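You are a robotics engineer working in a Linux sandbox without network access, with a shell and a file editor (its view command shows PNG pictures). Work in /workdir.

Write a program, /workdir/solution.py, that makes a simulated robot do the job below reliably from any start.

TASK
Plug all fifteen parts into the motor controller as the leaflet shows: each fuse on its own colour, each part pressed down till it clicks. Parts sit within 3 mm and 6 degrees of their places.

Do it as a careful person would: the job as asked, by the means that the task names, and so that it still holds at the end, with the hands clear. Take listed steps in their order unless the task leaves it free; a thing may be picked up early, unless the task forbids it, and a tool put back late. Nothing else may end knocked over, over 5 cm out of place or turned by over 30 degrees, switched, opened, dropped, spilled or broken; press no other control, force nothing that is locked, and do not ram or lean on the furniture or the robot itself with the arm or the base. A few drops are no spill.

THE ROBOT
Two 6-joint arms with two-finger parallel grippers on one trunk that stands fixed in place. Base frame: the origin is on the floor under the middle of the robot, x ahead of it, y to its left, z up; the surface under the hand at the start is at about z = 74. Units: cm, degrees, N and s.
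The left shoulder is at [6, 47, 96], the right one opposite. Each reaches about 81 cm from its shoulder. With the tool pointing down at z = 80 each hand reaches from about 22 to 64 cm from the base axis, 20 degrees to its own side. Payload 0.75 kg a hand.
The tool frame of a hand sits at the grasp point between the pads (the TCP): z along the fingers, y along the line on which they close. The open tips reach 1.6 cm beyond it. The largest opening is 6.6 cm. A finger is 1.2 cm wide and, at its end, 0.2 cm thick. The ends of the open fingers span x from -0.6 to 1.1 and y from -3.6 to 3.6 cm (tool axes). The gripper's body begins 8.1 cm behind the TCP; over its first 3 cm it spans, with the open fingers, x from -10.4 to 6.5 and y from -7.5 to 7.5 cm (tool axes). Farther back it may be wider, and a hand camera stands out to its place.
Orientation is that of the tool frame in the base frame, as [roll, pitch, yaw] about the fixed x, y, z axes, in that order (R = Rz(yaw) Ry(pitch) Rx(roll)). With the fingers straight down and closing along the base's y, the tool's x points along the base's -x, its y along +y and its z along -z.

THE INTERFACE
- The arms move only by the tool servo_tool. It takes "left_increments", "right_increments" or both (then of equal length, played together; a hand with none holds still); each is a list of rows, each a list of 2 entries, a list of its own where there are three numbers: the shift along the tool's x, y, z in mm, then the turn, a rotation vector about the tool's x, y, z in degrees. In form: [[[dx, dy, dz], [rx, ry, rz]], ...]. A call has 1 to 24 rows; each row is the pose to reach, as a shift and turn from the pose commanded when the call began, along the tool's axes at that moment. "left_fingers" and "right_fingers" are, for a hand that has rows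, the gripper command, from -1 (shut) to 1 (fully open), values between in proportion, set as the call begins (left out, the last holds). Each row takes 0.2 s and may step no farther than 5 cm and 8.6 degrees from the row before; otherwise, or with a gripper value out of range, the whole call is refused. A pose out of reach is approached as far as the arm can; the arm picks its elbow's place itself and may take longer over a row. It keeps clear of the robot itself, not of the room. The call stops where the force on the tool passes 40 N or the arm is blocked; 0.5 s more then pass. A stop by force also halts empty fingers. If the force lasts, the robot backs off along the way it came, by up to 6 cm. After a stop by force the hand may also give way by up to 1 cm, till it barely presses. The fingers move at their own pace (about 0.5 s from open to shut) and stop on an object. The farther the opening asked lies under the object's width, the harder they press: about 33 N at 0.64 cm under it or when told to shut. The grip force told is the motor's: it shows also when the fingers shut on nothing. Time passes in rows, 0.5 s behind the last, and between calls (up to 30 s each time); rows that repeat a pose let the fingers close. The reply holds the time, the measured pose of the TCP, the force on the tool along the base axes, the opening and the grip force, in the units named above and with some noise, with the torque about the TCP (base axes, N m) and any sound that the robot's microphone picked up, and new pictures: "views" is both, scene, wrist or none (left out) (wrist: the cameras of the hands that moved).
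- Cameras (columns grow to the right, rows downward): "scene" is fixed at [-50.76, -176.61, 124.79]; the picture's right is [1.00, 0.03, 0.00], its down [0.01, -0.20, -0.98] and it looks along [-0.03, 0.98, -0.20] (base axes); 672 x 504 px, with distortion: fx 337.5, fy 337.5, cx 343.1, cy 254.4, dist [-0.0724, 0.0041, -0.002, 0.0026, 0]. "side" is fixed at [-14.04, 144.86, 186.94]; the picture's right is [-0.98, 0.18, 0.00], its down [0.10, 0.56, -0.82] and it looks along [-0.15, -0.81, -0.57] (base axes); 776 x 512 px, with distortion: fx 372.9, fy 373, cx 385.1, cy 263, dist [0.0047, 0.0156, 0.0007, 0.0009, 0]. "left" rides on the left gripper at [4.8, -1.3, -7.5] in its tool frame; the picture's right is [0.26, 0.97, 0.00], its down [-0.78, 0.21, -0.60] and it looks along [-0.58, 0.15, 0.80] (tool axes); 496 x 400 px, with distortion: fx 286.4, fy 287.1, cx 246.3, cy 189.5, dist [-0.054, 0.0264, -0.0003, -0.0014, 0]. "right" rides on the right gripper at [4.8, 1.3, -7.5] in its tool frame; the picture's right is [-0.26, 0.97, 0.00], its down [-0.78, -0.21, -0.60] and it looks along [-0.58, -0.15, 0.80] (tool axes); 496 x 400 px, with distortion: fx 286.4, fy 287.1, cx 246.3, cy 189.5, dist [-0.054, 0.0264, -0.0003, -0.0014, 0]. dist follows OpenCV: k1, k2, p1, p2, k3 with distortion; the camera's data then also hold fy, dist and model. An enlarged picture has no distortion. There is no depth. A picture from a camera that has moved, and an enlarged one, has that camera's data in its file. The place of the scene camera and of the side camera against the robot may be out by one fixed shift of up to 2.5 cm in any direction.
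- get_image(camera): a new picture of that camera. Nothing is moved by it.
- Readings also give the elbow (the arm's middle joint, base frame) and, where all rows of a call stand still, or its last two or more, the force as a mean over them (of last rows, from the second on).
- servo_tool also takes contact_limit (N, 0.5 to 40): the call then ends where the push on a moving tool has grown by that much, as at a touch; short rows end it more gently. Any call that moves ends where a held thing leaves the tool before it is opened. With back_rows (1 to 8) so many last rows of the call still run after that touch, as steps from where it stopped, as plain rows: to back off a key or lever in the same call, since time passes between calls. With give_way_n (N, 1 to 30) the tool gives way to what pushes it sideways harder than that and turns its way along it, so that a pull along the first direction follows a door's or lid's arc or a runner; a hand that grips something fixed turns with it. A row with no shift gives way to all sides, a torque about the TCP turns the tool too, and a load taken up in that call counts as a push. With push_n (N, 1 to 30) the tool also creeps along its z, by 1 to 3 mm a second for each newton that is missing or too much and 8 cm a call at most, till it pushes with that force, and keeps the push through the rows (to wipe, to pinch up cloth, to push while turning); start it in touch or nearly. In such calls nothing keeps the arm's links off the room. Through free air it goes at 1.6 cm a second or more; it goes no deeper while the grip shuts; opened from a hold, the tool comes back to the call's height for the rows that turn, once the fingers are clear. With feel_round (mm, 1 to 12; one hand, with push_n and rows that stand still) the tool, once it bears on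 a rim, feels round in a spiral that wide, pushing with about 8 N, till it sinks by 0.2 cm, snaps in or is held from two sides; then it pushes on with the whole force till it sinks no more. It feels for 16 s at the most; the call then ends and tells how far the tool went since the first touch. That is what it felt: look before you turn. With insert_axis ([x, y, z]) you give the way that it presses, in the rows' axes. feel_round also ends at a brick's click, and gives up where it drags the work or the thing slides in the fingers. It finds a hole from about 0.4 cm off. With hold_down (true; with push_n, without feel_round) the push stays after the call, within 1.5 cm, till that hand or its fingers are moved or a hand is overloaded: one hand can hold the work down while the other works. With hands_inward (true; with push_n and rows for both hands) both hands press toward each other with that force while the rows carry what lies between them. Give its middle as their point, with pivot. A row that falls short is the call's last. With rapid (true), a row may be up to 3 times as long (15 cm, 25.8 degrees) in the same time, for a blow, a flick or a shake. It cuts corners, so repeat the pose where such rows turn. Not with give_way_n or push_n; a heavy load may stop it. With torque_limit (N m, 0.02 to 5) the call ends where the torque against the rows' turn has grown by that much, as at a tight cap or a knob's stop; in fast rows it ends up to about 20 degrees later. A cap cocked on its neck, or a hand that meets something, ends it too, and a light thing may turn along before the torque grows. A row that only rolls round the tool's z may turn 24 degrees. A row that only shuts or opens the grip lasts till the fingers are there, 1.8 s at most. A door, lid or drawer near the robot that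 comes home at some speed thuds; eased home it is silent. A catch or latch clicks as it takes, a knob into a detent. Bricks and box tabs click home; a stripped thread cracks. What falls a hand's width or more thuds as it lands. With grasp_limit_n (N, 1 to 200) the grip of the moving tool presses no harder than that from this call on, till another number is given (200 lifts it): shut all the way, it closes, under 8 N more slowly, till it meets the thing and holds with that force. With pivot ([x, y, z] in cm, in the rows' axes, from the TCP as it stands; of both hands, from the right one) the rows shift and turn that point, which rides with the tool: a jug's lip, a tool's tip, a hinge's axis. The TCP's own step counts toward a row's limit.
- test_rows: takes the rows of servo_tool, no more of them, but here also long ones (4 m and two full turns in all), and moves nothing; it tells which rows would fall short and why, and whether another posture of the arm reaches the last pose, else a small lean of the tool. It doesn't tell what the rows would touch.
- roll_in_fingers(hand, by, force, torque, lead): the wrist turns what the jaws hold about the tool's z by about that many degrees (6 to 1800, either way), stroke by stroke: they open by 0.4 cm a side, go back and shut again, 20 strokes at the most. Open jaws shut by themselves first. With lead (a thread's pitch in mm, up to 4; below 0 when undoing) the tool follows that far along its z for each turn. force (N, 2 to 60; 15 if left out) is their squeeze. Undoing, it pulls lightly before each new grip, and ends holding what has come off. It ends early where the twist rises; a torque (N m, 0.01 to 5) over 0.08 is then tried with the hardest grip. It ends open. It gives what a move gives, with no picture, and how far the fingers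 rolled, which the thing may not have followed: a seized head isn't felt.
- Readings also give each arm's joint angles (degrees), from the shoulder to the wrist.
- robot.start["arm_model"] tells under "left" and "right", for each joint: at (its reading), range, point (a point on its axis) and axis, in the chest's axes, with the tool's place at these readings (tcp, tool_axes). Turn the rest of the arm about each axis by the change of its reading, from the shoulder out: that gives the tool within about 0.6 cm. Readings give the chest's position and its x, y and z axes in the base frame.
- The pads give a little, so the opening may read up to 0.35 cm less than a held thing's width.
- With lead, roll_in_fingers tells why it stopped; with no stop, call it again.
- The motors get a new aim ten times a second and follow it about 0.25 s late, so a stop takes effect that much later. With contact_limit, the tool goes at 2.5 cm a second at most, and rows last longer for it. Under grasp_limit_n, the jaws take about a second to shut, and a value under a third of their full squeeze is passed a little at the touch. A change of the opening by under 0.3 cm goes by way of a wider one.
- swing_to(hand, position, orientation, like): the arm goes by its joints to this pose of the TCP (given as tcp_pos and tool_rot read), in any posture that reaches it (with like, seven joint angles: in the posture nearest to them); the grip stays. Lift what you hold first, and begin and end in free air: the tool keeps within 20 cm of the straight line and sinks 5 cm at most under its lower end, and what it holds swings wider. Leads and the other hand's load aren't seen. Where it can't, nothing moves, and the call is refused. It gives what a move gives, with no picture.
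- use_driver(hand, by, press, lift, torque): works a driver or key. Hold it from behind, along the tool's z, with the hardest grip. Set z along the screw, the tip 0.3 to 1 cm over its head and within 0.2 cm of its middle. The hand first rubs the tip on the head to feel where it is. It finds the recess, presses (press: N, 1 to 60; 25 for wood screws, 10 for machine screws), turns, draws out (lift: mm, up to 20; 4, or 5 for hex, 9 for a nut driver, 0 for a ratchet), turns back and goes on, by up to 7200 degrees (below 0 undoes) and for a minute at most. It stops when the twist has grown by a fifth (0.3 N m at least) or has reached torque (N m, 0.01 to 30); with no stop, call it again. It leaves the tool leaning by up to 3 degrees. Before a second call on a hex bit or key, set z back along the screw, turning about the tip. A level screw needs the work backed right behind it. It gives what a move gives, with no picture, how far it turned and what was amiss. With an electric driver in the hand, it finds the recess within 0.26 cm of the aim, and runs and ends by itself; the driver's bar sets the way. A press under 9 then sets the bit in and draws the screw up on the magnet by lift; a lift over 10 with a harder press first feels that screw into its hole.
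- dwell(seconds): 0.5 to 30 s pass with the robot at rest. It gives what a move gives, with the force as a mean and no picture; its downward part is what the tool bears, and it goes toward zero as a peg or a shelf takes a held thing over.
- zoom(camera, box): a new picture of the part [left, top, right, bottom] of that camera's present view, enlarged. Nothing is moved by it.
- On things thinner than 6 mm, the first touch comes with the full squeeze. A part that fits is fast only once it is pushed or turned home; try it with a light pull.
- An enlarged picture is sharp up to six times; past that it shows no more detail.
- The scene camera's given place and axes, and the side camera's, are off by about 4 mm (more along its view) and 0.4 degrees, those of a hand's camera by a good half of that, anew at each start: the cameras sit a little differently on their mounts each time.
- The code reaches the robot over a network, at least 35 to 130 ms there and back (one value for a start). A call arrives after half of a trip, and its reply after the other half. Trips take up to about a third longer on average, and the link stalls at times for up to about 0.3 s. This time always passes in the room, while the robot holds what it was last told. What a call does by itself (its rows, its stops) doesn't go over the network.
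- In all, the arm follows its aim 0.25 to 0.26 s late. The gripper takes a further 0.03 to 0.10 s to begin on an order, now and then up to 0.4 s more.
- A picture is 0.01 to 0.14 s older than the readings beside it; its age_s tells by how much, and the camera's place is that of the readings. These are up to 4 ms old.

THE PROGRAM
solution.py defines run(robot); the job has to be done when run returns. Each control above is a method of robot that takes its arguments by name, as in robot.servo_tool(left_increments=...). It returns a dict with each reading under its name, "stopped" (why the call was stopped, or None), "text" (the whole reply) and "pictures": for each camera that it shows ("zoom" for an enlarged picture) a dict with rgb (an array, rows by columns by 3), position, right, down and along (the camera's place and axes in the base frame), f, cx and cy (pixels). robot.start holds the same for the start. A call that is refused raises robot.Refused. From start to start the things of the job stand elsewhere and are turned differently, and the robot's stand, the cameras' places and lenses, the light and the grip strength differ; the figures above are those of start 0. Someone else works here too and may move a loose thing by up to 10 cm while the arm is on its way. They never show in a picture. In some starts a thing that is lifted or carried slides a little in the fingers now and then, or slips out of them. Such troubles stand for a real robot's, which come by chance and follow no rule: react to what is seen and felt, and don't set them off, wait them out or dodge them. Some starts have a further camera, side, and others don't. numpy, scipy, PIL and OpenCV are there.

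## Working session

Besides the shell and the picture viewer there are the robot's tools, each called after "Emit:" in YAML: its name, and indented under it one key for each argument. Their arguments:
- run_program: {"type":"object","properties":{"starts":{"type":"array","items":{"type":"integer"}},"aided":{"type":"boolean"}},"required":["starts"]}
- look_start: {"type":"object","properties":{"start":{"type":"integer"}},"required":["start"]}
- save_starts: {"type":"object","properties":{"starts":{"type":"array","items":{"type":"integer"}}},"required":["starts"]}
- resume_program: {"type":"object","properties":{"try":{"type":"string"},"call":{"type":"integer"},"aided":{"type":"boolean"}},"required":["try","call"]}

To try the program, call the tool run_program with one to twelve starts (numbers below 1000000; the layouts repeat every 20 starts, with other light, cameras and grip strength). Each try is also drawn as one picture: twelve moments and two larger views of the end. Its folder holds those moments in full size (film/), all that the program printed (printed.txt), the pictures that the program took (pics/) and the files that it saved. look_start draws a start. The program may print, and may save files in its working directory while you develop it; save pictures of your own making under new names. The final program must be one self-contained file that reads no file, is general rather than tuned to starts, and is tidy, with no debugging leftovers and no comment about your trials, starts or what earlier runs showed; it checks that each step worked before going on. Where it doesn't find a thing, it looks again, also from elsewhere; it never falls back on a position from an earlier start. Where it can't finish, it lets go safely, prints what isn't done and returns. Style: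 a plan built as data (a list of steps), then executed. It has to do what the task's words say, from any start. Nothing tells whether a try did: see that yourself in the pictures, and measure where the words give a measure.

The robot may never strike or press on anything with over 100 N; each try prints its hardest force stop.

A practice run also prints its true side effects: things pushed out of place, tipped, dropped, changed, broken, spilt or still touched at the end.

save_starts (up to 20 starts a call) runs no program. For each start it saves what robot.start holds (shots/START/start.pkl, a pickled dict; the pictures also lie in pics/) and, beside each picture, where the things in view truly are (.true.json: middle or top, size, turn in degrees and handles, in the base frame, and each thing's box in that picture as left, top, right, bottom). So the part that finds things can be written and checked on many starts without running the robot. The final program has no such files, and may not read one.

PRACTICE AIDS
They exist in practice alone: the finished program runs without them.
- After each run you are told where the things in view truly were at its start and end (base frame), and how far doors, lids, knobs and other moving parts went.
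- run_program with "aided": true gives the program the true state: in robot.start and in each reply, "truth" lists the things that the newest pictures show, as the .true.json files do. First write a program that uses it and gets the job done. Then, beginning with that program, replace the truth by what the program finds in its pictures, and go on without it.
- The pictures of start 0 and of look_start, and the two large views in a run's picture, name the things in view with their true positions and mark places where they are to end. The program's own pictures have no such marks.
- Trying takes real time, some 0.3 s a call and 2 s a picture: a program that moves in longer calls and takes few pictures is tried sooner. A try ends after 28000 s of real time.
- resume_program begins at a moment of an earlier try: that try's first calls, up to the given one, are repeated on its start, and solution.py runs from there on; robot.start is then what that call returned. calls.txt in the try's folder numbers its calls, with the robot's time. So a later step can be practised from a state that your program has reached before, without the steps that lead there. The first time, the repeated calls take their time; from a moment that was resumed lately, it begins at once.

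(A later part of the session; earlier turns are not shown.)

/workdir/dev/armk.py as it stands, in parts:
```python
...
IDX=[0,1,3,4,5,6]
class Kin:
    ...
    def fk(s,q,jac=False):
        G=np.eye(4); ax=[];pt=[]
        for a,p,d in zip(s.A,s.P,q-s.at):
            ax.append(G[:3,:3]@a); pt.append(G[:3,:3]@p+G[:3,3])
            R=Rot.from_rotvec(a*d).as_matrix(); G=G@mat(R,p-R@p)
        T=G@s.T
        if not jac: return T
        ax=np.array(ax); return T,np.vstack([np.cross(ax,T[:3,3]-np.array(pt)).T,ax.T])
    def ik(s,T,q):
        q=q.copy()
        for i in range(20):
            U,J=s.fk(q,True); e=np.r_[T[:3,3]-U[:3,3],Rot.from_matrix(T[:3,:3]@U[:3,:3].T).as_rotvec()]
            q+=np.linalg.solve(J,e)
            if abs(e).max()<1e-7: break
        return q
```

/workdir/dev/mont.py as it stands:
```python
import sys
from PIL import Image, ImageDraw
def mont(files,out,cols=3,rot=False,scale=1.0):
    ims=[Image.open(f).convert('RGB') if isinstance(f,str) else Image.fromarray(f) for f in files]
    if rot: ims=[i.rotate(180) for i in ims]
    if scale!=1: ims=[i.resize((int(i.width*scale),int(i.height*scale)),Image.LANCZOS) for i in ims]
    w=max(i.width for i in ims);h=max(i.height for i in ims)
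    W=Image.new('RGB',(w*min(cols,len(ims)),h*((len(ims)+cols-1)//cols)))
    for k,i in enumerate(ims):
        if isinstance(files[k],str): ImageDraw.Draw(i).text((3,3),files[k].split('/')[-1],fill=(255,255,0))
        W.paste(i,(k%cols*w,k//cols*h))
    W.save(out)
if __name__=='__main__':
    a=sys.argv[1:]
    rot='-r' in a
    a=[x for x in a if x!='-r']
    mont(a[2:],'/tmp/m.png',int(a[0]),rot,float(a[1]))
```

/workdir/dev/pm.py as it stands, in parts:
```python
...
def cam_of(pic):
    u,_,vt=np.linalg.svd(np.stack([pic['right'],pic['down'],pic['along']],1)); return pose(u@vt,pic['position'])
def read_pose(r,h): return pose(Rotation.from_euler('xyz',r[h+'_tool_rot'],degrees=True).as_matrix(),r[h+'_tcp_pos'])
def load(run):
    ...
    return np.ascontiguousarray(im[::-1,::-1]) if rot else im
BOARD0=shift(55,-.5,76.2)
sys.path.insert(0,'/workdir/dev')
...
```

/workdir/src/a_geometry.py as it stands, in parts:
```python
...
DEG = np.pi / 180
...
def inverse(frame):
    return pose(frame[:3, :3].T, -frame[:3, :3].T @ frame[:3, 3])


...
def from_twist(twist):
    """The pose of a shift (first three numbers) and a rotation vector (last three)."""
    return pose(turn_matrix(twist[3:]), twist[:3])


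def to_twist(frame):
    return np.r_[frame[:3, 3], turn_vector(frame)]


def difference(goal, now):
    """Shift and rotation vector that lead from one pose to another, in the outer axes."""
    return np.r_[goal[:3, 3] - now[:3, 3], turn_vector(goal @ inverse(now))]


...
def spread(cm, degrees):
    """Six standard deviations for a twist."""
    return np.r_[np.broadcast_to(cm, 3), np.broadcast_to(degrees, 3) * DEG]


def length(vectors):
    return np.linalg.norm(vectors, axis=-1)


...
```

View /tmp/m.png

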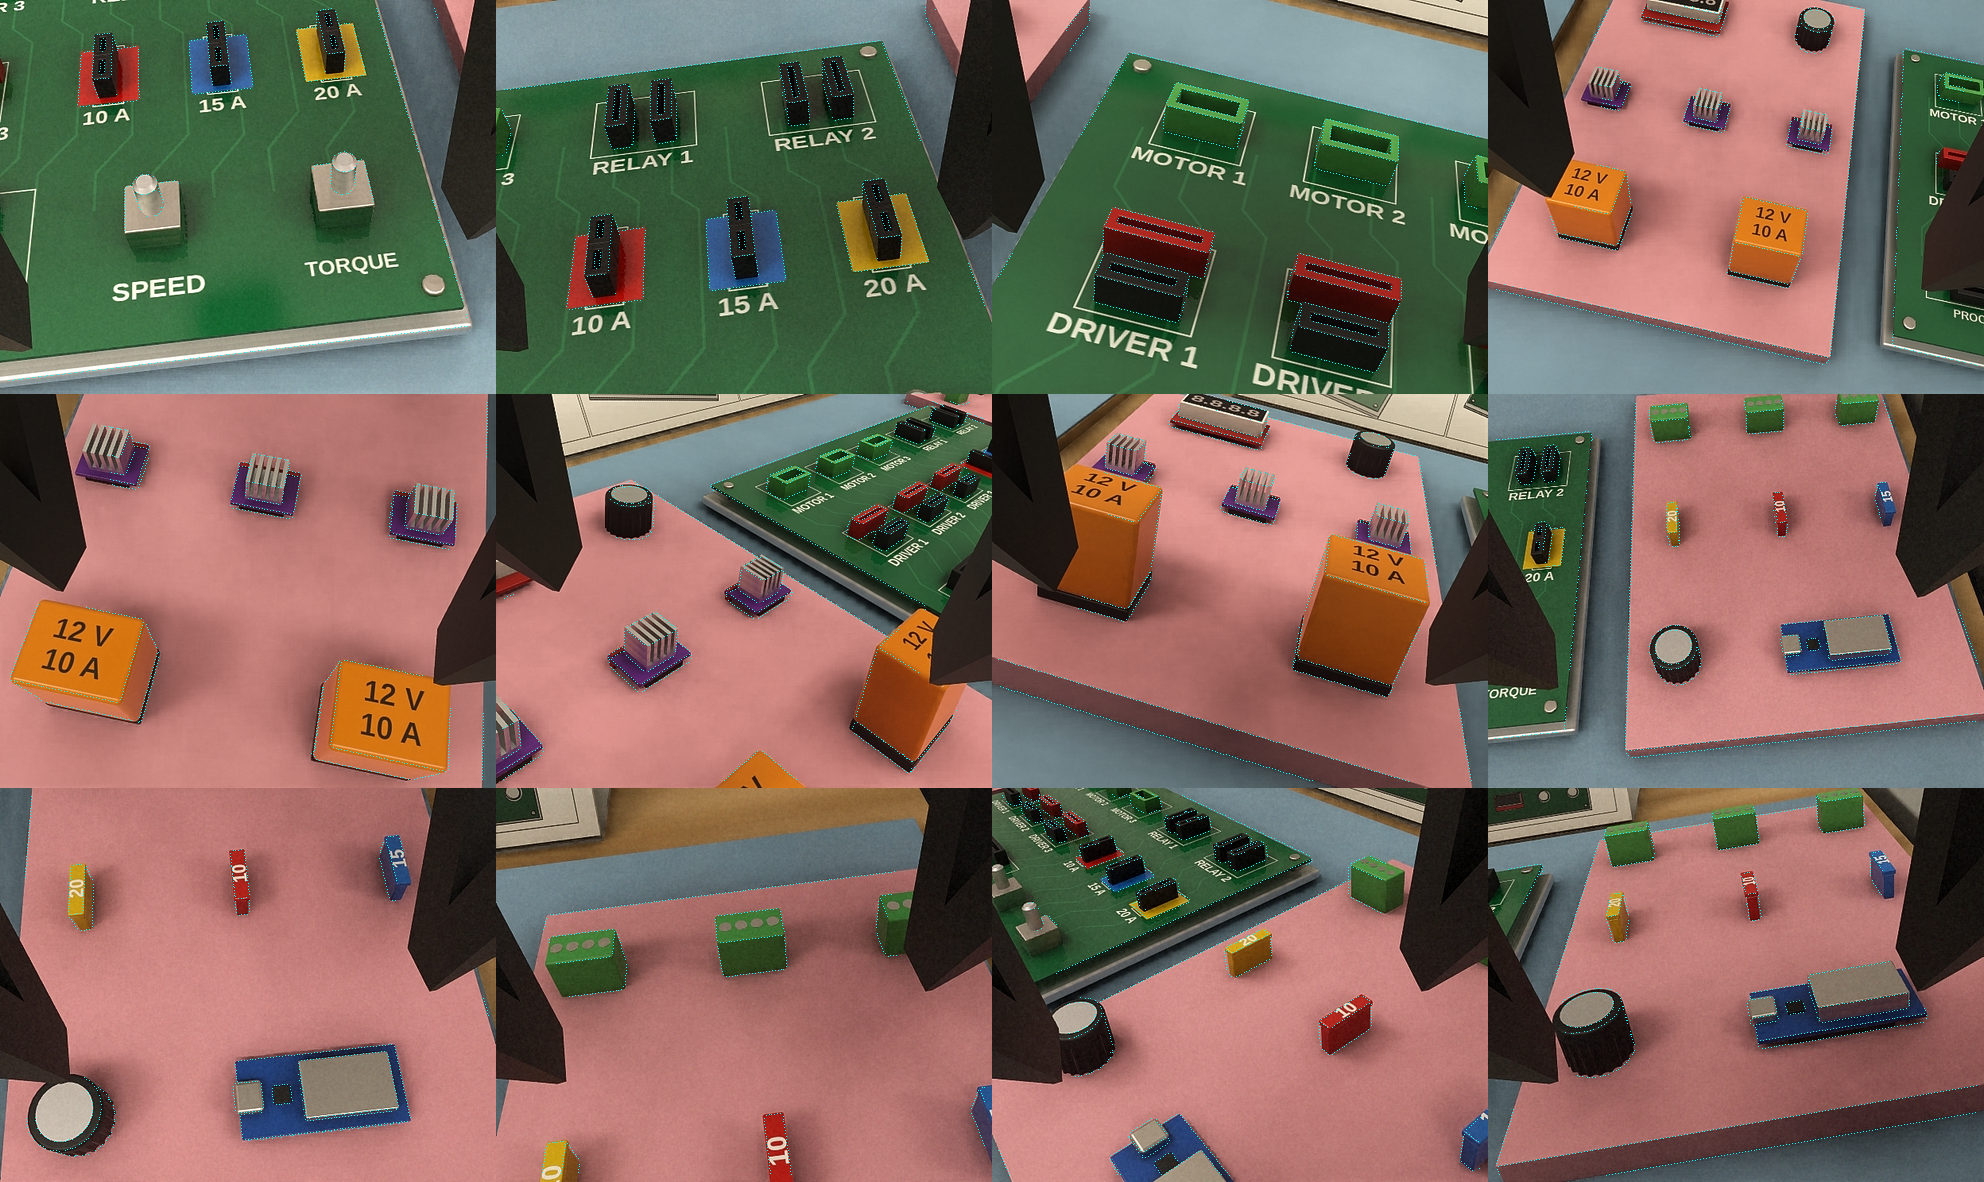

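```bash
cd /workdir; sed -i 's/BOARD0=shift(55,-.5,76.2)/BOARD0=shift(55,-.5,76.36)/' dev/pm.py; cat > /tmp/a.py <<'EOF'
exec(open('/workdir/dev/pm.py').read())
from armk import Kin,IDX
P,cams=pickle.load(open('/workdir/dev/ba1.pkl','rb'))
S=[s for s in load('004_start1')+load('005_start1') if (s['run'],s['i']) in cams]
st=pickle.load(open('shots/1/start.pkl','rb'))
np.set_printoptions(precision=3)
for h in('left','right'):
    K=Kin(st,h); T=[s for s in S if s['hand']==h]
    Xs=np.array([to_twist(inverse(s['tool'])@s['camread']) for s in T]); print(h,Xs.mean(0),Xs.std(0)); X=from_twist(Xs.mean(0)); print(X)
    print('fk-read',np.array([difference(s['tool'],K.fk(np.radians(s['read'][h+'_joint angles'])[IDX])) for s in T]).std(0))
    Q=[K.ik(s['camread']@inverse(X),np.radians(s['read'][h+'_joint angles'])[IDX]) for s in T]
    for mode in (0,1,2):
        sig=np.r_[np.full(6,4*DEG),spread(.25,.3),np.full(6,1e-6 if mode<1 else .02),spread(1e-5,1e-5) if mode<2 else spread(.3,.5)]
        def res(x):
            x=x*sig
            return np.array([difference(BOARD0@cams[(s['run'],s['i'])],from_twist(x[18:])@K.fk(q+x[:6]+x[12:18]*(q-Q[0]))@from_twist(x[6:12])@X)/spread(.03,.1) for s,q in zip(T,Q)])
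        r=least_squares(lambda x:np.r_[res(x).ravel(),x],np.zeros(24)); x=r.x*sig
        print(mode,'dq',x[:6]/DEG,'X',x[6:9],x[9:12]/DEG,'gain',x[12:18],x[18:]); print('  rms',res(r.x).std(0)*[.03,.03,.03,.1,.1,.1])
EOF
python3 /tmp/a.py
cat > /tmp/b.py <<'EOF'
exec(open('/workdir/dev/pm.py').read())
S=[s for s in load('005_start1') if s['tool'][2,3]>100]
ims=[]
for s in (S[0],S[1],S[2],S[3],S[6],S[7]):
    v=s['views'][0]; im=(np.clip(v.rgb/255,0,1)**.45*255).astype(np.uint8); ims.append(np.ascontiguousarray(im[::-1,::-1]))
mont(ims,'/tmp/m.png',3,scale=1.2)
EOF
python3 /tmp/b.py
```

```text
left [ 4.786 -1.269 -7.491 -0.544 -0.418  1.265] [0.013 0.015 0.013 0.001 0.001 0.   ]
[[ 0.256 -0.776 -0.577  4.786]
 [ 0.967  0.205  0.153 -1.269]
 [-0.    -0.597  0.803 -7.491]
 [ 0.     0.     0.     1.   ]]
fk-read [0.024 0.03  0.043 0.001 0.001 0.001]
0 dq [-0.982 -1.573  2.381  4.409 -3.295  4.087] X [0.431 0.123 0.057] [ 0.113 -0.444 -0.023] gain [ 0.  0. -0.  0.  0.  0.] [-0.  0. -0. -0. -0.  0.]
  rms [0.149 0.179 0.108 0.286 0.234 0.161]
1 dq [-1.029 -2.441  4.086  4.507 -4.154  3.991] X [ 0.394 -0.065  0.274] [ 0.062 -0.365 -0.023] gain [ 0.01  -0.014 -0.027  0.004 -0.015  0.006] [-0.  0. -0. -0. -0.  0.]
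  rms [0.064 0.09  0.064 0.244 0.282 0.173]
2 dq [-1.199 -0.159  0.613  4.373 -3.155  3.618] X [ 0.301 -0.126  0.115] [ 0.058  0.161 -0.02 ] gain [-0.001 -0.006 -0.009  0.001 -0.006  0.   ] [-0.154 -0.135  0.07  -0.003 -0.006  0.006]
  rms [0.042 0.059 0.039 0.149 0.179 0.156]
right [ 4.72   1.161 -7.379 -0.448 -0.582  1.76 ] [0.057 0.032 0.02  0.001 0.001 0.001]
[[-0.256 -0.776 -0.576  4.72 ]
 [ 0.967 -0.206 -0.152  1.161]
 [-0.    -0.596  0.803 -7.379]
 [ 0.     0.     0.     1.   ]]
fk-read [0.021 0.03  0.021 0.001 0.001 0.001]
0 dq [-0.456 -1.065  1.679  2.047 -1.772 -0.11 ] X [ 0.373 -0.174 -0.297] [ 0.097 -0.279 -0.001] gain [-0.  0. -0.  0. -0. -0.] [-0.  0.  0. -0. -0. -0.]
  rms [0.087 0.109 0.09  0.266 0.169 0.174]
1 dq [-0.55  -1.589  2.604  1.983 -2.456 -0.129] X [ 0.447 -0.096 -0.101] [ 0.12  -0.062 -0.001] gain [-0.004 -0.005 -0.016  0.003 -0.014 -0.002] [-0.  0. -0. -0. -0. -0.]
  rms [0.061 0.053 0.049 0.159 0.162 0.192]
2 dq [-0.972 -1.311  2.118  2.159 -2.064 -0.456] X [ 0.367 -0.099 -0.219] [-0.168 -0.026 -0.002] gain [-0.003 -0.009 -0.014 -0.003 -0.01  -0.004] [ 0.099 -0.226 -0.371 -0.004 -0.005  0.002]
  rms [0.038 0.036 0.043 0.137 0.138 0.169]
```

View /tmp/m.png

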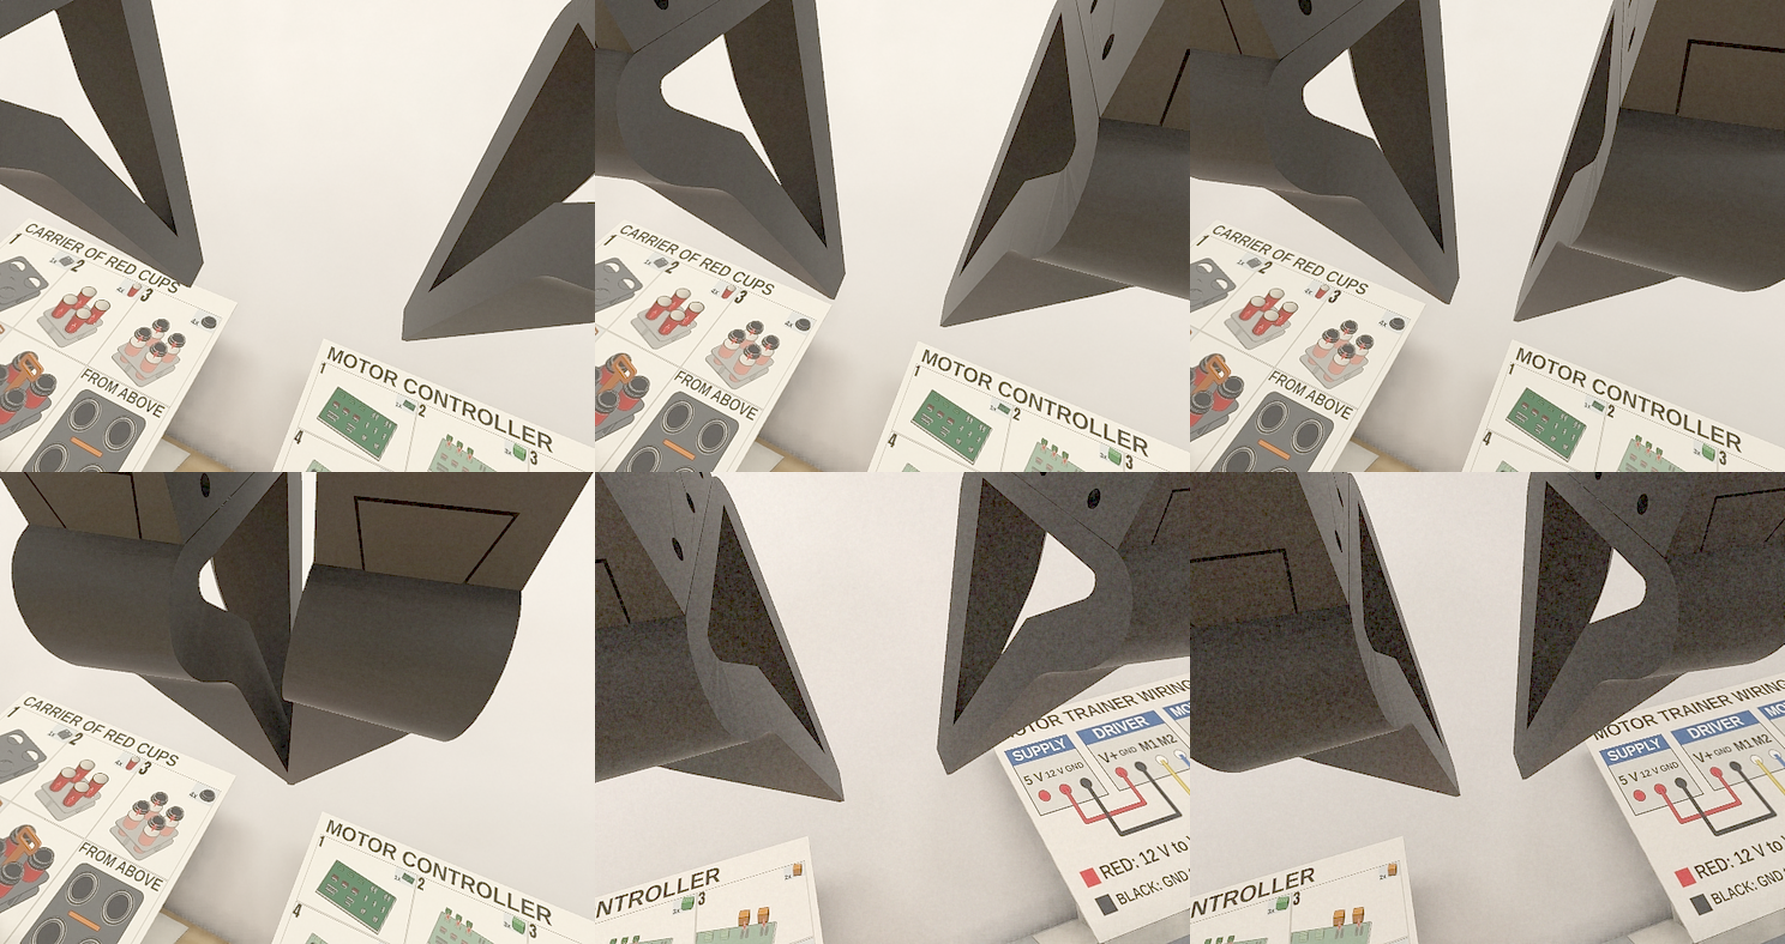

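```bash
cd /workdir; cat > /tmp/b.py <<'EOF'
exec(open('/workdir/dev/pm.py').read())
for k in range(6):
    st=pickle.load(open(f'shots/{k}/start.pkl','rb'))
    print([to_twist(inverse(read_pose(st,h))@cam_of(st['pictures'][h]))*[1,1,1,57.3,57.3,57.3] for h in('left','right')])
S=[s for s in load('005_start1') if s['tool'][2,3]>100]
X=inverse(S[0]['tool'])@S[0]['camread']
def tri(sign,obs):
    A=[];b=[]
    for i,(u,v) in obs.items():
        vw=S[i]['views'][0]; uv=np.array([495,393])-np.array([u-595*(i%3),v-472*(i//3)])/1.2
        d=X[:3,:3]@np.r_[(uv-vw.centre)/vw.f,1]; d/=length(d); o=X[:3,3]-[0,sign*S[i]['opening']/2,0]
        M=np.eye(3)-np.outer(d,d); A.append(M); b.append(M@o)
    return np.linalg.lstsq(np.vstack(A),np.concatenate(b),rcond=None)[0]
print('A',tri(1,{0:(203,262),1:(845,272),2:(1459,277)}),tri(-1,{0:(405,307),1:(944,297),2:(1515,292)}))
print('B',tri(1,{0:(191,287),1:(835,299),2:(1450,304)}),tri(-1,{0:(403,340),1:(941,326),2:(1514,321)}))
print('C',tri(1,{0:(176,236),1:(828,246),2:(1443,251)}),tri(-1,{0:(430,291),1:(960,277)}))
print('D',tri(1,{1:(708,186),2:(1343,196),3:(232,683)}),tri(-1,{1:(1013,250),2:(1563,240)}))
print('E',tri(1,{0:(62,118),1:(742,133),2:(1371,140)}))
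print('bulge top',tri(-1,{1:(1100,118),2:(1620,107),3:(314,564)}), tri(1,{1:(633,57),2:(1285,63),3:(183,545)}))
print('bulge bottom',tri(-1,{1:(1040,259),2:(1574,247),3:(283,698)}))
def onx(i,u,v,ax,val):
    vw=S[i]['views'][0]; uv=np.array([495,393])-np.array([u-595*(i%3),v-472*(i//3)])/1.2
    d=X[:3,:3]@np.r_[(uv-vw.centre)/vw.f,1]; return X[:3,3]+d*(val-X[ax,3])/d[ax]
z=tri(-1,{1:(1100,118),2:(1620,107),3:(314,564)})[2]
print('bulge outer',onx(3,521,591,2,z),onx(3,20,526,2,z), 'upper edge',onx(0,145,0,1,3.4),onx(1,822,0,1,1.75))
EOF
python3 /tmp/b.py
```

```text
[array([  4.78,  -1.28,  -7.5 , -31.12, -24.03,  72.45]), array([  4.74,   1.41,  -7.39, -25.59, -33.4 , 100.9 ])]
[array([  4.79,  -1.27,  -7.48, -31.15, -24.01,  72.45]), array([  4.67,   1.18,  -7.41, -25.66, -33.31, 100.87])]
[array([  4.79,  -1.31,  -7.5 , -31.21, -24.  ,  72.52]), array([  4.63,   1.27,  -7.39, -25.76, -33.39, 100.86])]
[array([  4.77,  -1.27,  -7.5 , -31.08, -23.95,  72.39]), array([  4.86,   1.14,  -7.4 , -25.63, -33.3 , 100.79])]
[array([  4.78,  -1.24,  -7.5 , -31.12, -23.97,  72.45]), array([  4.87,   1.25,  -7.41, -25.6 , -33.29, 100.79])]
[array([  4.8 ,  -1.26,  -7.49, -31.13, -24.  ,  72.45]), array([  4.67,   1.2 ,  -7.4 , -25.6 , -33.37, 100.89])]
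A [-0.36  0.12  1.56] [-0.05  0.2   1.08]
B [0.61 0.09 1.6 ] [0.64 0.08 1.61]
C [ 0.02  0.28 -0.28] [-0.02 -0.1  -0.17]
D [ 2.35  0.23 -4.59] [ 1.59 -0.55 -3.66]
E [ 0.73  0.83 -4.21]
bulge top [ 1.89 -0.65 -5.95] [ 1.93  0.64 -5.96]
bulge bottom [ 2.65 -0.54 -4.88]
bulge outer [ 1.88 -2.41 -5.95] [ 1.94  2.52 -5.95] upper edge [-1.61  3.4  -5.33] [-1.63  1.75 -5.45]
```

```bash
cd /workdir && ls -la . src dev runs && cat src/a_geometry.py && cat src/c_vision.py
```

```text
.:
total 40
drwxr-xr-x  8 agent agent 4096 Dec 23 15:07 .
drwxr-xr-x 22 root  root  4096 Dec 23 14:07 ..
drwxr-xr-x  2 agent agent 4096 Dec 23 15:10 dev
drwxr-xr-x  2 agent agent 4096 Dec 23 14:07 pics
drwxr-xr-x  8 agent agent 4096 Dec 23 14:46 runs
drwxr-xr-x 22 agent agent 4096 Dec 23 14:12 shots
-rw-r--r--  1 agent agent 5133 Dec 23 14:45 solution.py
drwxr-xr-x  2 agent agent 4096 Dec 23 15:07 src
drwxr-xr-x  3 agent agent 4096 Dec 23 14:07 start0

dev:
total 52
drwxr-xr-x 2 agent agent 4096 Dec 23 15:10 .
drwxr-xr-x 8 agent agent 4096 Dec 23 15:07 ..
-rw-r--r-- 1 agent agent 1225 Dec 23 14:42 armk.py
-rw-r--r-- 1 agent agent 7756 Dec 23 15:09 ba1.pkl
-rw-r--r-- 1 agent agent 1925 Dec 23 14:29 base0.py
-rw-r--r-- 1 agent agent 2291 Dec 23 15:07 cams.pkl
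-rw-r--r-- 1 agent agent 1982 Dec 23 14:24 geo.py
-rw-r--r-- 1 agent agent 1377 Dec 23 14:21 kin.py
-rw-r--r-- 1 agent agent  816 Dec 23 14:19 mont.py
-rw-r--r-- 1 agent agent 9077 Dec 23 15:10 pm.py

runs:
total 32
drwxr-xr-x 8 agent agent 4096 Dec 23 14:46 .
drwxr-xr-x 8 agent agent 4096 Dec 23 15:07 ..
drwxr-xr-x 3 agent agent 4096 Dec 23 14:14 002_start9
drwxr-xr-x 4 agent agent 4096 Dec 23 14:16 003_start0
drwxr-xr-x 4 agent agent 4096 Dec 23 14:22 004_start1
drwxr-xr-x 4 agent agent 4096 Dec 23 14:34 005_start1
drwxr-xr-x 4 agent agent 4096 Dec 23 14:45 006_start1
drwxr-xr-x 4 agent agent 4096 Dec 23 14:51 007_start1

src:
total 24
drwxr-xr-x 2 agent agent  4096 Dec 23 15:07 .
drwxr-xr-x 8 agent agent  4096 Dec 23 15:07 ..
-rw-r--r-- 1 agent agent  3898 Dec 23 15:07 a_geometry.py
-rw-r--r-- 1 agent agent 11435 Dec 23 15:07 c_vision.py
from dataclasses import dataclass, field

import cv2
import numpy as np
from scipy.optimize import least_squares
from scipy.spatial.transform import Rotation

# ---------------------------------------------------------------------------
# Poses (4 x 4 matrices, cm)
# ---------------------------------------------------------------------------

DEG = np.pi / 180
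UP = np.array([0.0, 0.0, 1.0])


def pose(rotation=None, position=(0, 0, 0)):
    result = np.eye(4)
    if rotation is not None:
        result[:3, :3] = rotation
    result[:3, 3] = position
    return result


def shift(x=0.0, y=0.0, z=0.0):
    return pose(None, (x, y, z))


def turn_matrix(vector):
    return cv2.Rodrigues(np.asarray(vector, float))[0]


def turn_vector(matrix):
    return Rotation.from_matrix(matrix[:3, :3]).as_rotvec()


def turn(axis, degrees):
    return pose(turn_matrix(np.eye(3)["xyz".index(axis)] * degrees * DEG))


def inverse(frame):
    return pose(frame[:3, :3].T, -frame[:3, :3].T @ frame[:3, 3])


def apply(frame, points):
    return np.asarray(points) @ frame[:3, :3].T + frame[:3, 3]


def from_twist(twist):
    """The pose of a shift (first three numbers) and a rotation vector (last three)."""
    return pose(turn_matrix(twist[3:]), twist[:3])


def to_twist(frame):
    return np.r_[frame[:3, 3], turn_vector(frame)]


def difference(goal, now):
    """Shift and rotation vector that lead from one pose to another, in the outer axes."""
    return np.r_[goal[:3, 3] - now[:3, 3], turn_vector(goal @ inverse(now))]


def moved(frame, twist):
    """A pose shifted, and turned about its own origin, in the outer axes."""
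    return pose(turn_matrix(twist[3:]) @ frame[:3, :3], frame[:3, 3] + twist[:3])


def spread(cm, degrees):
    """Six standard deviations for a twist."""
    return np.r_[np.broadcast_to(cm, 3), np.broadcast_to(degrees, 3) * DEG]


def length(vectors):
    return np.linalg.norm(vectors, axis=-1)


def heading(frame):
    return np.arctan2(frame[1, 0] - frame[0, 1], frame[0, 0] + frame[1, 1]) / DEG


# ---------------------------------------------------------------------------
# Shapes: lists of flat, convex, coloured faces
# ---------------------------------------------------------------------------

def rectangle(x, y, size_x, size_y):
    return np.array([[1, 1], [-1, 1], [-1, -1], [1, -1]]) * [size_x / 2, size_y / 2] + [x, y]


def circle(x, y, diameter, corners=24):
    angles = np.arange(corners) * 2 * np.pi / corners
    return np.c_[np.cos(angles), np.sin(angles)] * diameter / 2 + [x, y]


def level(outline, z):
    return np.c_[outline, np.full(len(outline), z)]


def patch(outline, z, colour, layer=1):
    """A mark that lies on a level face."""
    return [(level(outline, z + 0.002 * layer), colour)]


def solid(foot, top, side_colour, top_colour=None):
    sides = [(np.array([foot[i - 1], foot[i], top[i], top[i - 1]]), side_colour) for i in range(len(foot))]
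    return sides + [(top, top_colour or side_colour), (foot[::-1], side_colour)]


def prism(outline, low, high, side_colour, top_colour=None):
    return solid(level(outline, low), level(outline, high), side_colour, top_colour)


class Shape:
    """Faces as arrays. A face whose colour is None only hides what lies behind it."""

    def __init__(self, faces):
        corners = [corners for corners, _ in faces]
        sizes = [len(c) for c in corners]
        self.colours = np.array([colour or (np.nan,) * 3 for _, colour in faces], float)
        self.points = np.vstack(corners)
        self.first = np.r_[0, np.cumsum(sizes)]
        self.face_of = np.repeat(np.arange(len(faces)), sizes)
        self.next = np.concatenate([np.roll(np.arange(n), -1) + at for n, at in zip(sizes, self.first)])
        a, b, c = (self.points[self.first[:-1] + i] for i in range(3))
        normals = np.cross(b - a, c - b)
        self.normals = normals / length(normals)[:, None]


# ---------------------------------------------------------------------------
# Vision: draw the model as a camera would see it, and fit its edges to the picture
# ---------------------------------------------------------------------------

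NEAR = 0.8


class View:
    """An undistorted picture and the pose of its camera."""

    def __init__(self, picture, camera):
        self.rgb = picture["rgb"].astype(np.float32)
        self.smooth = cv2.GaussianBlur(self.rgb, (0, 0), 0.8)
        self.height, self.width = self.rgb.shape[:2]
        self.f = picture["f"]
        self.centre = np.array([picture["cx"], picture["cy"]])
        self.camera = camera

    def pixels(self, local):
        return local[..., :2] / local[..., 2:] * self.f + self.centre

    def project(self, points):
        return self.pixels(apply(inverse(self.camera), points))

    def on_level(self, pixels, z):
        """Where the rays through these pixels meet the level plane at z."""
        flat = (np.asarray(pixels, float) - self.centre) / self.f
        rays = np.concatenate([flat, np.ones_like(flat[..., :1])], -1) @ self.camera[:3, :3].T
        return self.camera[:3, 3] + rays * (z - self.camera[2, 3]) / np.minimum(rays[..., 2:], -1e-6)

    def inside(self, pixels, margin=0):
        return np.all((pixels >= margin) & (pixels <= [self.width - 1 - margin, self.height - 1 - margin]), -1)


def clipped(corners):
    """The part of a polygon that lies in front of the camera."""
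    result = []
    for a, b in zip(corners, np.roll(corners, -1, 0)):
        if a[2] >= NEAR:
            result.append(a)
        if (a[2] >= NEAR) != (b[2] >= NEAR):
            result.append(a + (b - a) * (NEAR - a[2]) / (b[2] - a[2]))
    return np.array(result)


class Drawing:
    """Which face of which item shows at each pixel of a view. An item is (shape, pose)."""

    def __init__(self, view, items):
        self.view, self.items = view, items
        self.face = np.full((view.height, view.width), -1, np.int32)
        self.nearness = np.zeros(self.face.shape, np.float32)
        self.offsets = np.r_[0, np.cumsum([len(shape.colours) for shape, _ in items])]
        self.colours = np.vstack([shape.colours for shape, _ in items] + [[np.nan] * 3])
        self.planes = np.zeros((len(self.colours), 3))
        self.columns = ((np.arange(view.width) - view.centre[0]) / view.f).astype(np.float32)
        self.rows = ((np.arange(view.height) - view.centre[1]) / view.f).astype(np.float32)[:, None]
        for (shape, frame), offset in zip(items, self.offsets):
            self._draw(shape, inverse(view.camera) @ frame, offset)
        self.colours = np.minimum(self.colours * self._gain(), 255)

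    def _draw(self, shape, local, offset):
        view, first = self.view, shape.first
        points = apply(local, shape.points)
        normals = shape.normals @ local[:3, :3].T
        distance = np.sum(normals * points[first[:-1]], 1)
        pixels = view.pixels(np.c_[points[:, :2], np.maximum(points[:, 2], 1e-3)])
        cut = np.minimum.reduceat(points[:, 2], first[:-1]) < NEAR
        ahead = np.maximum.reduceat(points[:, 2], first[:-1]) > NEAR
        within = np.all((np.maximum.reduceat(pixels, first[:-1]) >= 0)
                        & (np.minimum.reduceat(pixels, first[:-1]) < [view.width, view.height]), 1)
        for face in np.flatnonzero((distance < -1e-3) & ahead & (within | cut)):
            span = slice(first[face], first[face + 1])
            outline = view.pixels(clipped(points[span])) if cut[face] else pixels[span]
            left, top = np.maximum(np.floor(outline.min(0)), 0).astype(int)
            right, bottom = np.minimum(np.ceil(outline.max(0)) + 1, [view.width, view.height]).astype(int)
            if left >= right or top >= bottom:
                continue
            mask = np.zeros((bottom - top, right - left), np.uint8)
            cv2.fillPoly(mask, [np.round((outline - [left, top]) * 16).astype(np.int32)], 1, shift=4)
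            plane = self.planes[offset + face] = normals[face] / distance[face]
            a, b, c = plane.astype(np.float32)
            nearness = a * self.columns[left:right] + (b * self.rows[top:bottom] + c)
            nearness = np.minimum(nearness, np.float32(1 / max(points[span, 2].min(), NEAR)))
            shows = (nearness > self.nearness[top:bottom, left:right]) & mask.view(bool)
            np.copyto(self.nearness[top:bottom, left:right], nearness, where=shows)
            np.copyto(self.face[top:bottom, left:right], offset + face, where=shows)

    def _gain(self):
        """The picture's brightness and colour cast against the model's colours."""
        drawn = self.colours[self.face[::6, ::6]].reshape(-1, 3)
        usable = drawn.sum(1) > 150
        if usable.sum() < 20:
            return np.ones(3)
        return np.median(self.view.smooth[::6, ::6].reshape(-1, 3)[usable] / drawn[usable], 0)

    def mask(self, item):
        return (self.face >= self.offsets[item]) & (self.face < self.offsets[item + 1])

    def face_at(self, pixels):
        at = np.round(pixels).astype(int)
        return self.face[at[:, 1], at[:, 0]]

    def edge_points(self, item, spacing):
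        """Points on the item's visible edges: places, normals in the picture, colour steps."""
        view, (shape, frame), offset = self.view, self.items[item], self.offsets[item]
        points = apply(inverse(view.camera) @ frame, shape.points)
        edges = np.flatnonzero(self.planes[offset + shape.face_of].any(1))
        start, end = points[edges], points[shape.next[edges]]
        ahead = np.maximum(start[:, 2], end[:, 2]) > NEAR + 0.1
        edges, start, end = edges[ahead], start[ahead], end[ahead]
        for near, far in ((start, end), (end, start)):
            cut = near[:, 2] < NEAR
            near[cut] += (far[cut] - near[cut]) * (NEAR - near[cut, 2:]) / (far[cut, 2:] - near[cut, 2:])
        along = view.pixels(end) - view.pixels(start)
        counts = (length(along) / spacing).astype(int)
        edge = np.repeat(np.arange(len(edges)), counts)
        share = ((np.arange(len(edge)) - np.repeat(np.cumsum(counts) - counts, counts) + 1) / (counts[edge] + 1))
        share = share * start[edge, 2] / (share * start[edge, 2] + (1 - share) * end[edge, 2])
        local = start[edge] + (end[edge] - start[edge]) * share[:, None]
        keep = view.inside(view.pixels(local), 6)
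        edge, local = edge[keep], local[keep]
        pixels = view.pixels(local)
        normals = along[edge][:, ::-1] * [-1, 1] / length(along[edge])[:, None]
        own = offset + shape.face_of[edges[edge]]
        other = self.face_at(pixels + 1.6 * normals)
        behind = np.sum(self.planes[other] * local, 1)
        steps = self.colours[other] - self.colours[own]
        keep = (self.face_at(pixels - 1.6 * normals) == own) & (behind < 1.0001) & (length(steps) > 12)
        self.source = edges[edge][keep]
        return apply(view.camera, local[keep]), normals[keep], steps[keep]


class Edges:
    """Edge points of the model, each with the likeliest matching edges in the picture."""

    def __init__(self, drawing, movers, reach, spacing):
        view = self.view = drawing.view
        found = [drawing.edge_points(item, spacing) for item in movers]
        self.points, self.normals, steps = (np.vstack(part) for part in zip(*found))
        self.pixels = view.project(self.points)
        self.offsets = self.scores = np.zeros((len(self.points), 1))
        self.weights = np.minimum(length(steps) / 70, 1)
        if len(self.points):
            self._search(steps, reach)

    def _search(self, steps, reach):
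        offsets = np.arange(-reach - 3, reach + 4)
        lines = self.pixels[:, None] + self.normals[:, None] * offsets[:, None]
        sideways = self.normals[:, None, ::-1] * [1, -1]
        profile = np.mean([cv2.remap(self.view.smooth, (lines + side * sideways).astype(np.float32), None,
                                     cv2.INTER_LINEAR, borderMode=cv2.BORDER_REPLICATE)
                           for side in (-1.5, 0, 1.5)], 0)
        size = length(steps)[:, None]
        change = profile[:, 2:] - profile[:, :-2]
        slope = np.einsum("ntc,nc->nt", change, steps / size)
        before, at, after = slope[:, 1:-3], slope[:, 2:-2], slope[:, 3:-1]
        wide = profile[:, 5:-1] - profile[:, 1:-5]
        likeness = np.clip((before + after) / (length(wide) + 1), 0, 1) ** 4
        scores = np.clip((before + after - 4) / (0.5 * size), 0, 1) * likeness * ((at > before) & (at >= after))
        peaks = offsets[3:-3] + 0.5 * (after - before) / np.maximum(2 * at - before - after, 1e-3)
        best = np.argsort(-scores, 1)[:, :4]
        self.scores = np.take_along_axis(scores, best, 1)
        self.offsets = np.where(self.scores > 0, np.take_along_axis(peaks, best, 1), 0)

    def match(self, motion, anchor, blur):
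        """After a motion: each point's miss in pixels, its match, and its slope per twist at the anchor."""
        camera = self.view.camera
        points = apply(motion, self.points)
        local = apply(inverse(camera), points)
        misses = self.offsets - np.sum((self.view.pixels(local) - self.pixels) * self.normals, 1)[:, None]
        chances = self.scores * np.exp(-0.5 * (misses / blur) ** 2)
        total = chances.sum(1)
        inward = -np.sum(self.normals * local[:, :2], 1) / local[:, 2]
        slope = np.c_[self.normals, inward] * self.view.f / local[:, 2:] @ camera[:3, :3].T @ anchor[:3, :3]
        slope = np.c_[slope, np.cross(apply(inverse(anchor), points), slope)]
        return (chances * misses).sum(1) / (total + 1e-9), total / (total + 0.15) * 1.15, slope


@dataclass
class Fit:
    motion: np.ndarray
    score: float
    points: int
    information: np.ndarray


def align(scenes, movers, anchor, freedom, reaches=(10, 4), spacing=5):
    """Find the rigid motion that lays some items' edges on those in the pictures.

    scenes: (view, items) pairs; movers: the items that move; freedom: standard deviations of
    the motion in the anchor's frame; reaches: how many pixels are searched, pass by pass.
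    """
    prior = np.diag(1 / np.square(freedom))
    twist, score, count, information = np.zeros(6), 0.0, 0, prior
    motion = np.eye(4)
    for reach in reaches:
        undo = inverse(motion)
        sets = [Edges(Drawing(view, [(shape, motion @ frame if i in movers else frame)
                                     for i, (shape, frame) in enumerate(items)]), movers, reach, spacing)
                for view, items in scenes]
        weights = np.concatenate([edges.weights for edges in sets])
        count = len(weights)
        if count < 8:
            return Fit(np.eye(4), 0.0, count, prior)
        for blur in np.r_[np.geomspace(reach * 0.6, 1.0, 4 + reach // 2), 1.0, 1.0]:
            matches = [edges.match(motion @ undo, anchor @ shift(*twist[:3]), blur) for edges in sets]
            misses, match, slope = (np.concatenate(part) for part in zip(*matches))
            weighted = slope.T * (match * weights / blur ** 2)
            information = weighted @ slope + prior
            step = np.linalg.solve(information, weighted @ misses - prior @ twist)
            twist = to_twist(moved(from_twist(twist), step))
            motion = anchor @ from_twist(twist) @ inverse(anchor)
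        score = float(np.minimum(match, 1) @ weights / weights.sum())
    return Fit(motion, score, count, information)
```

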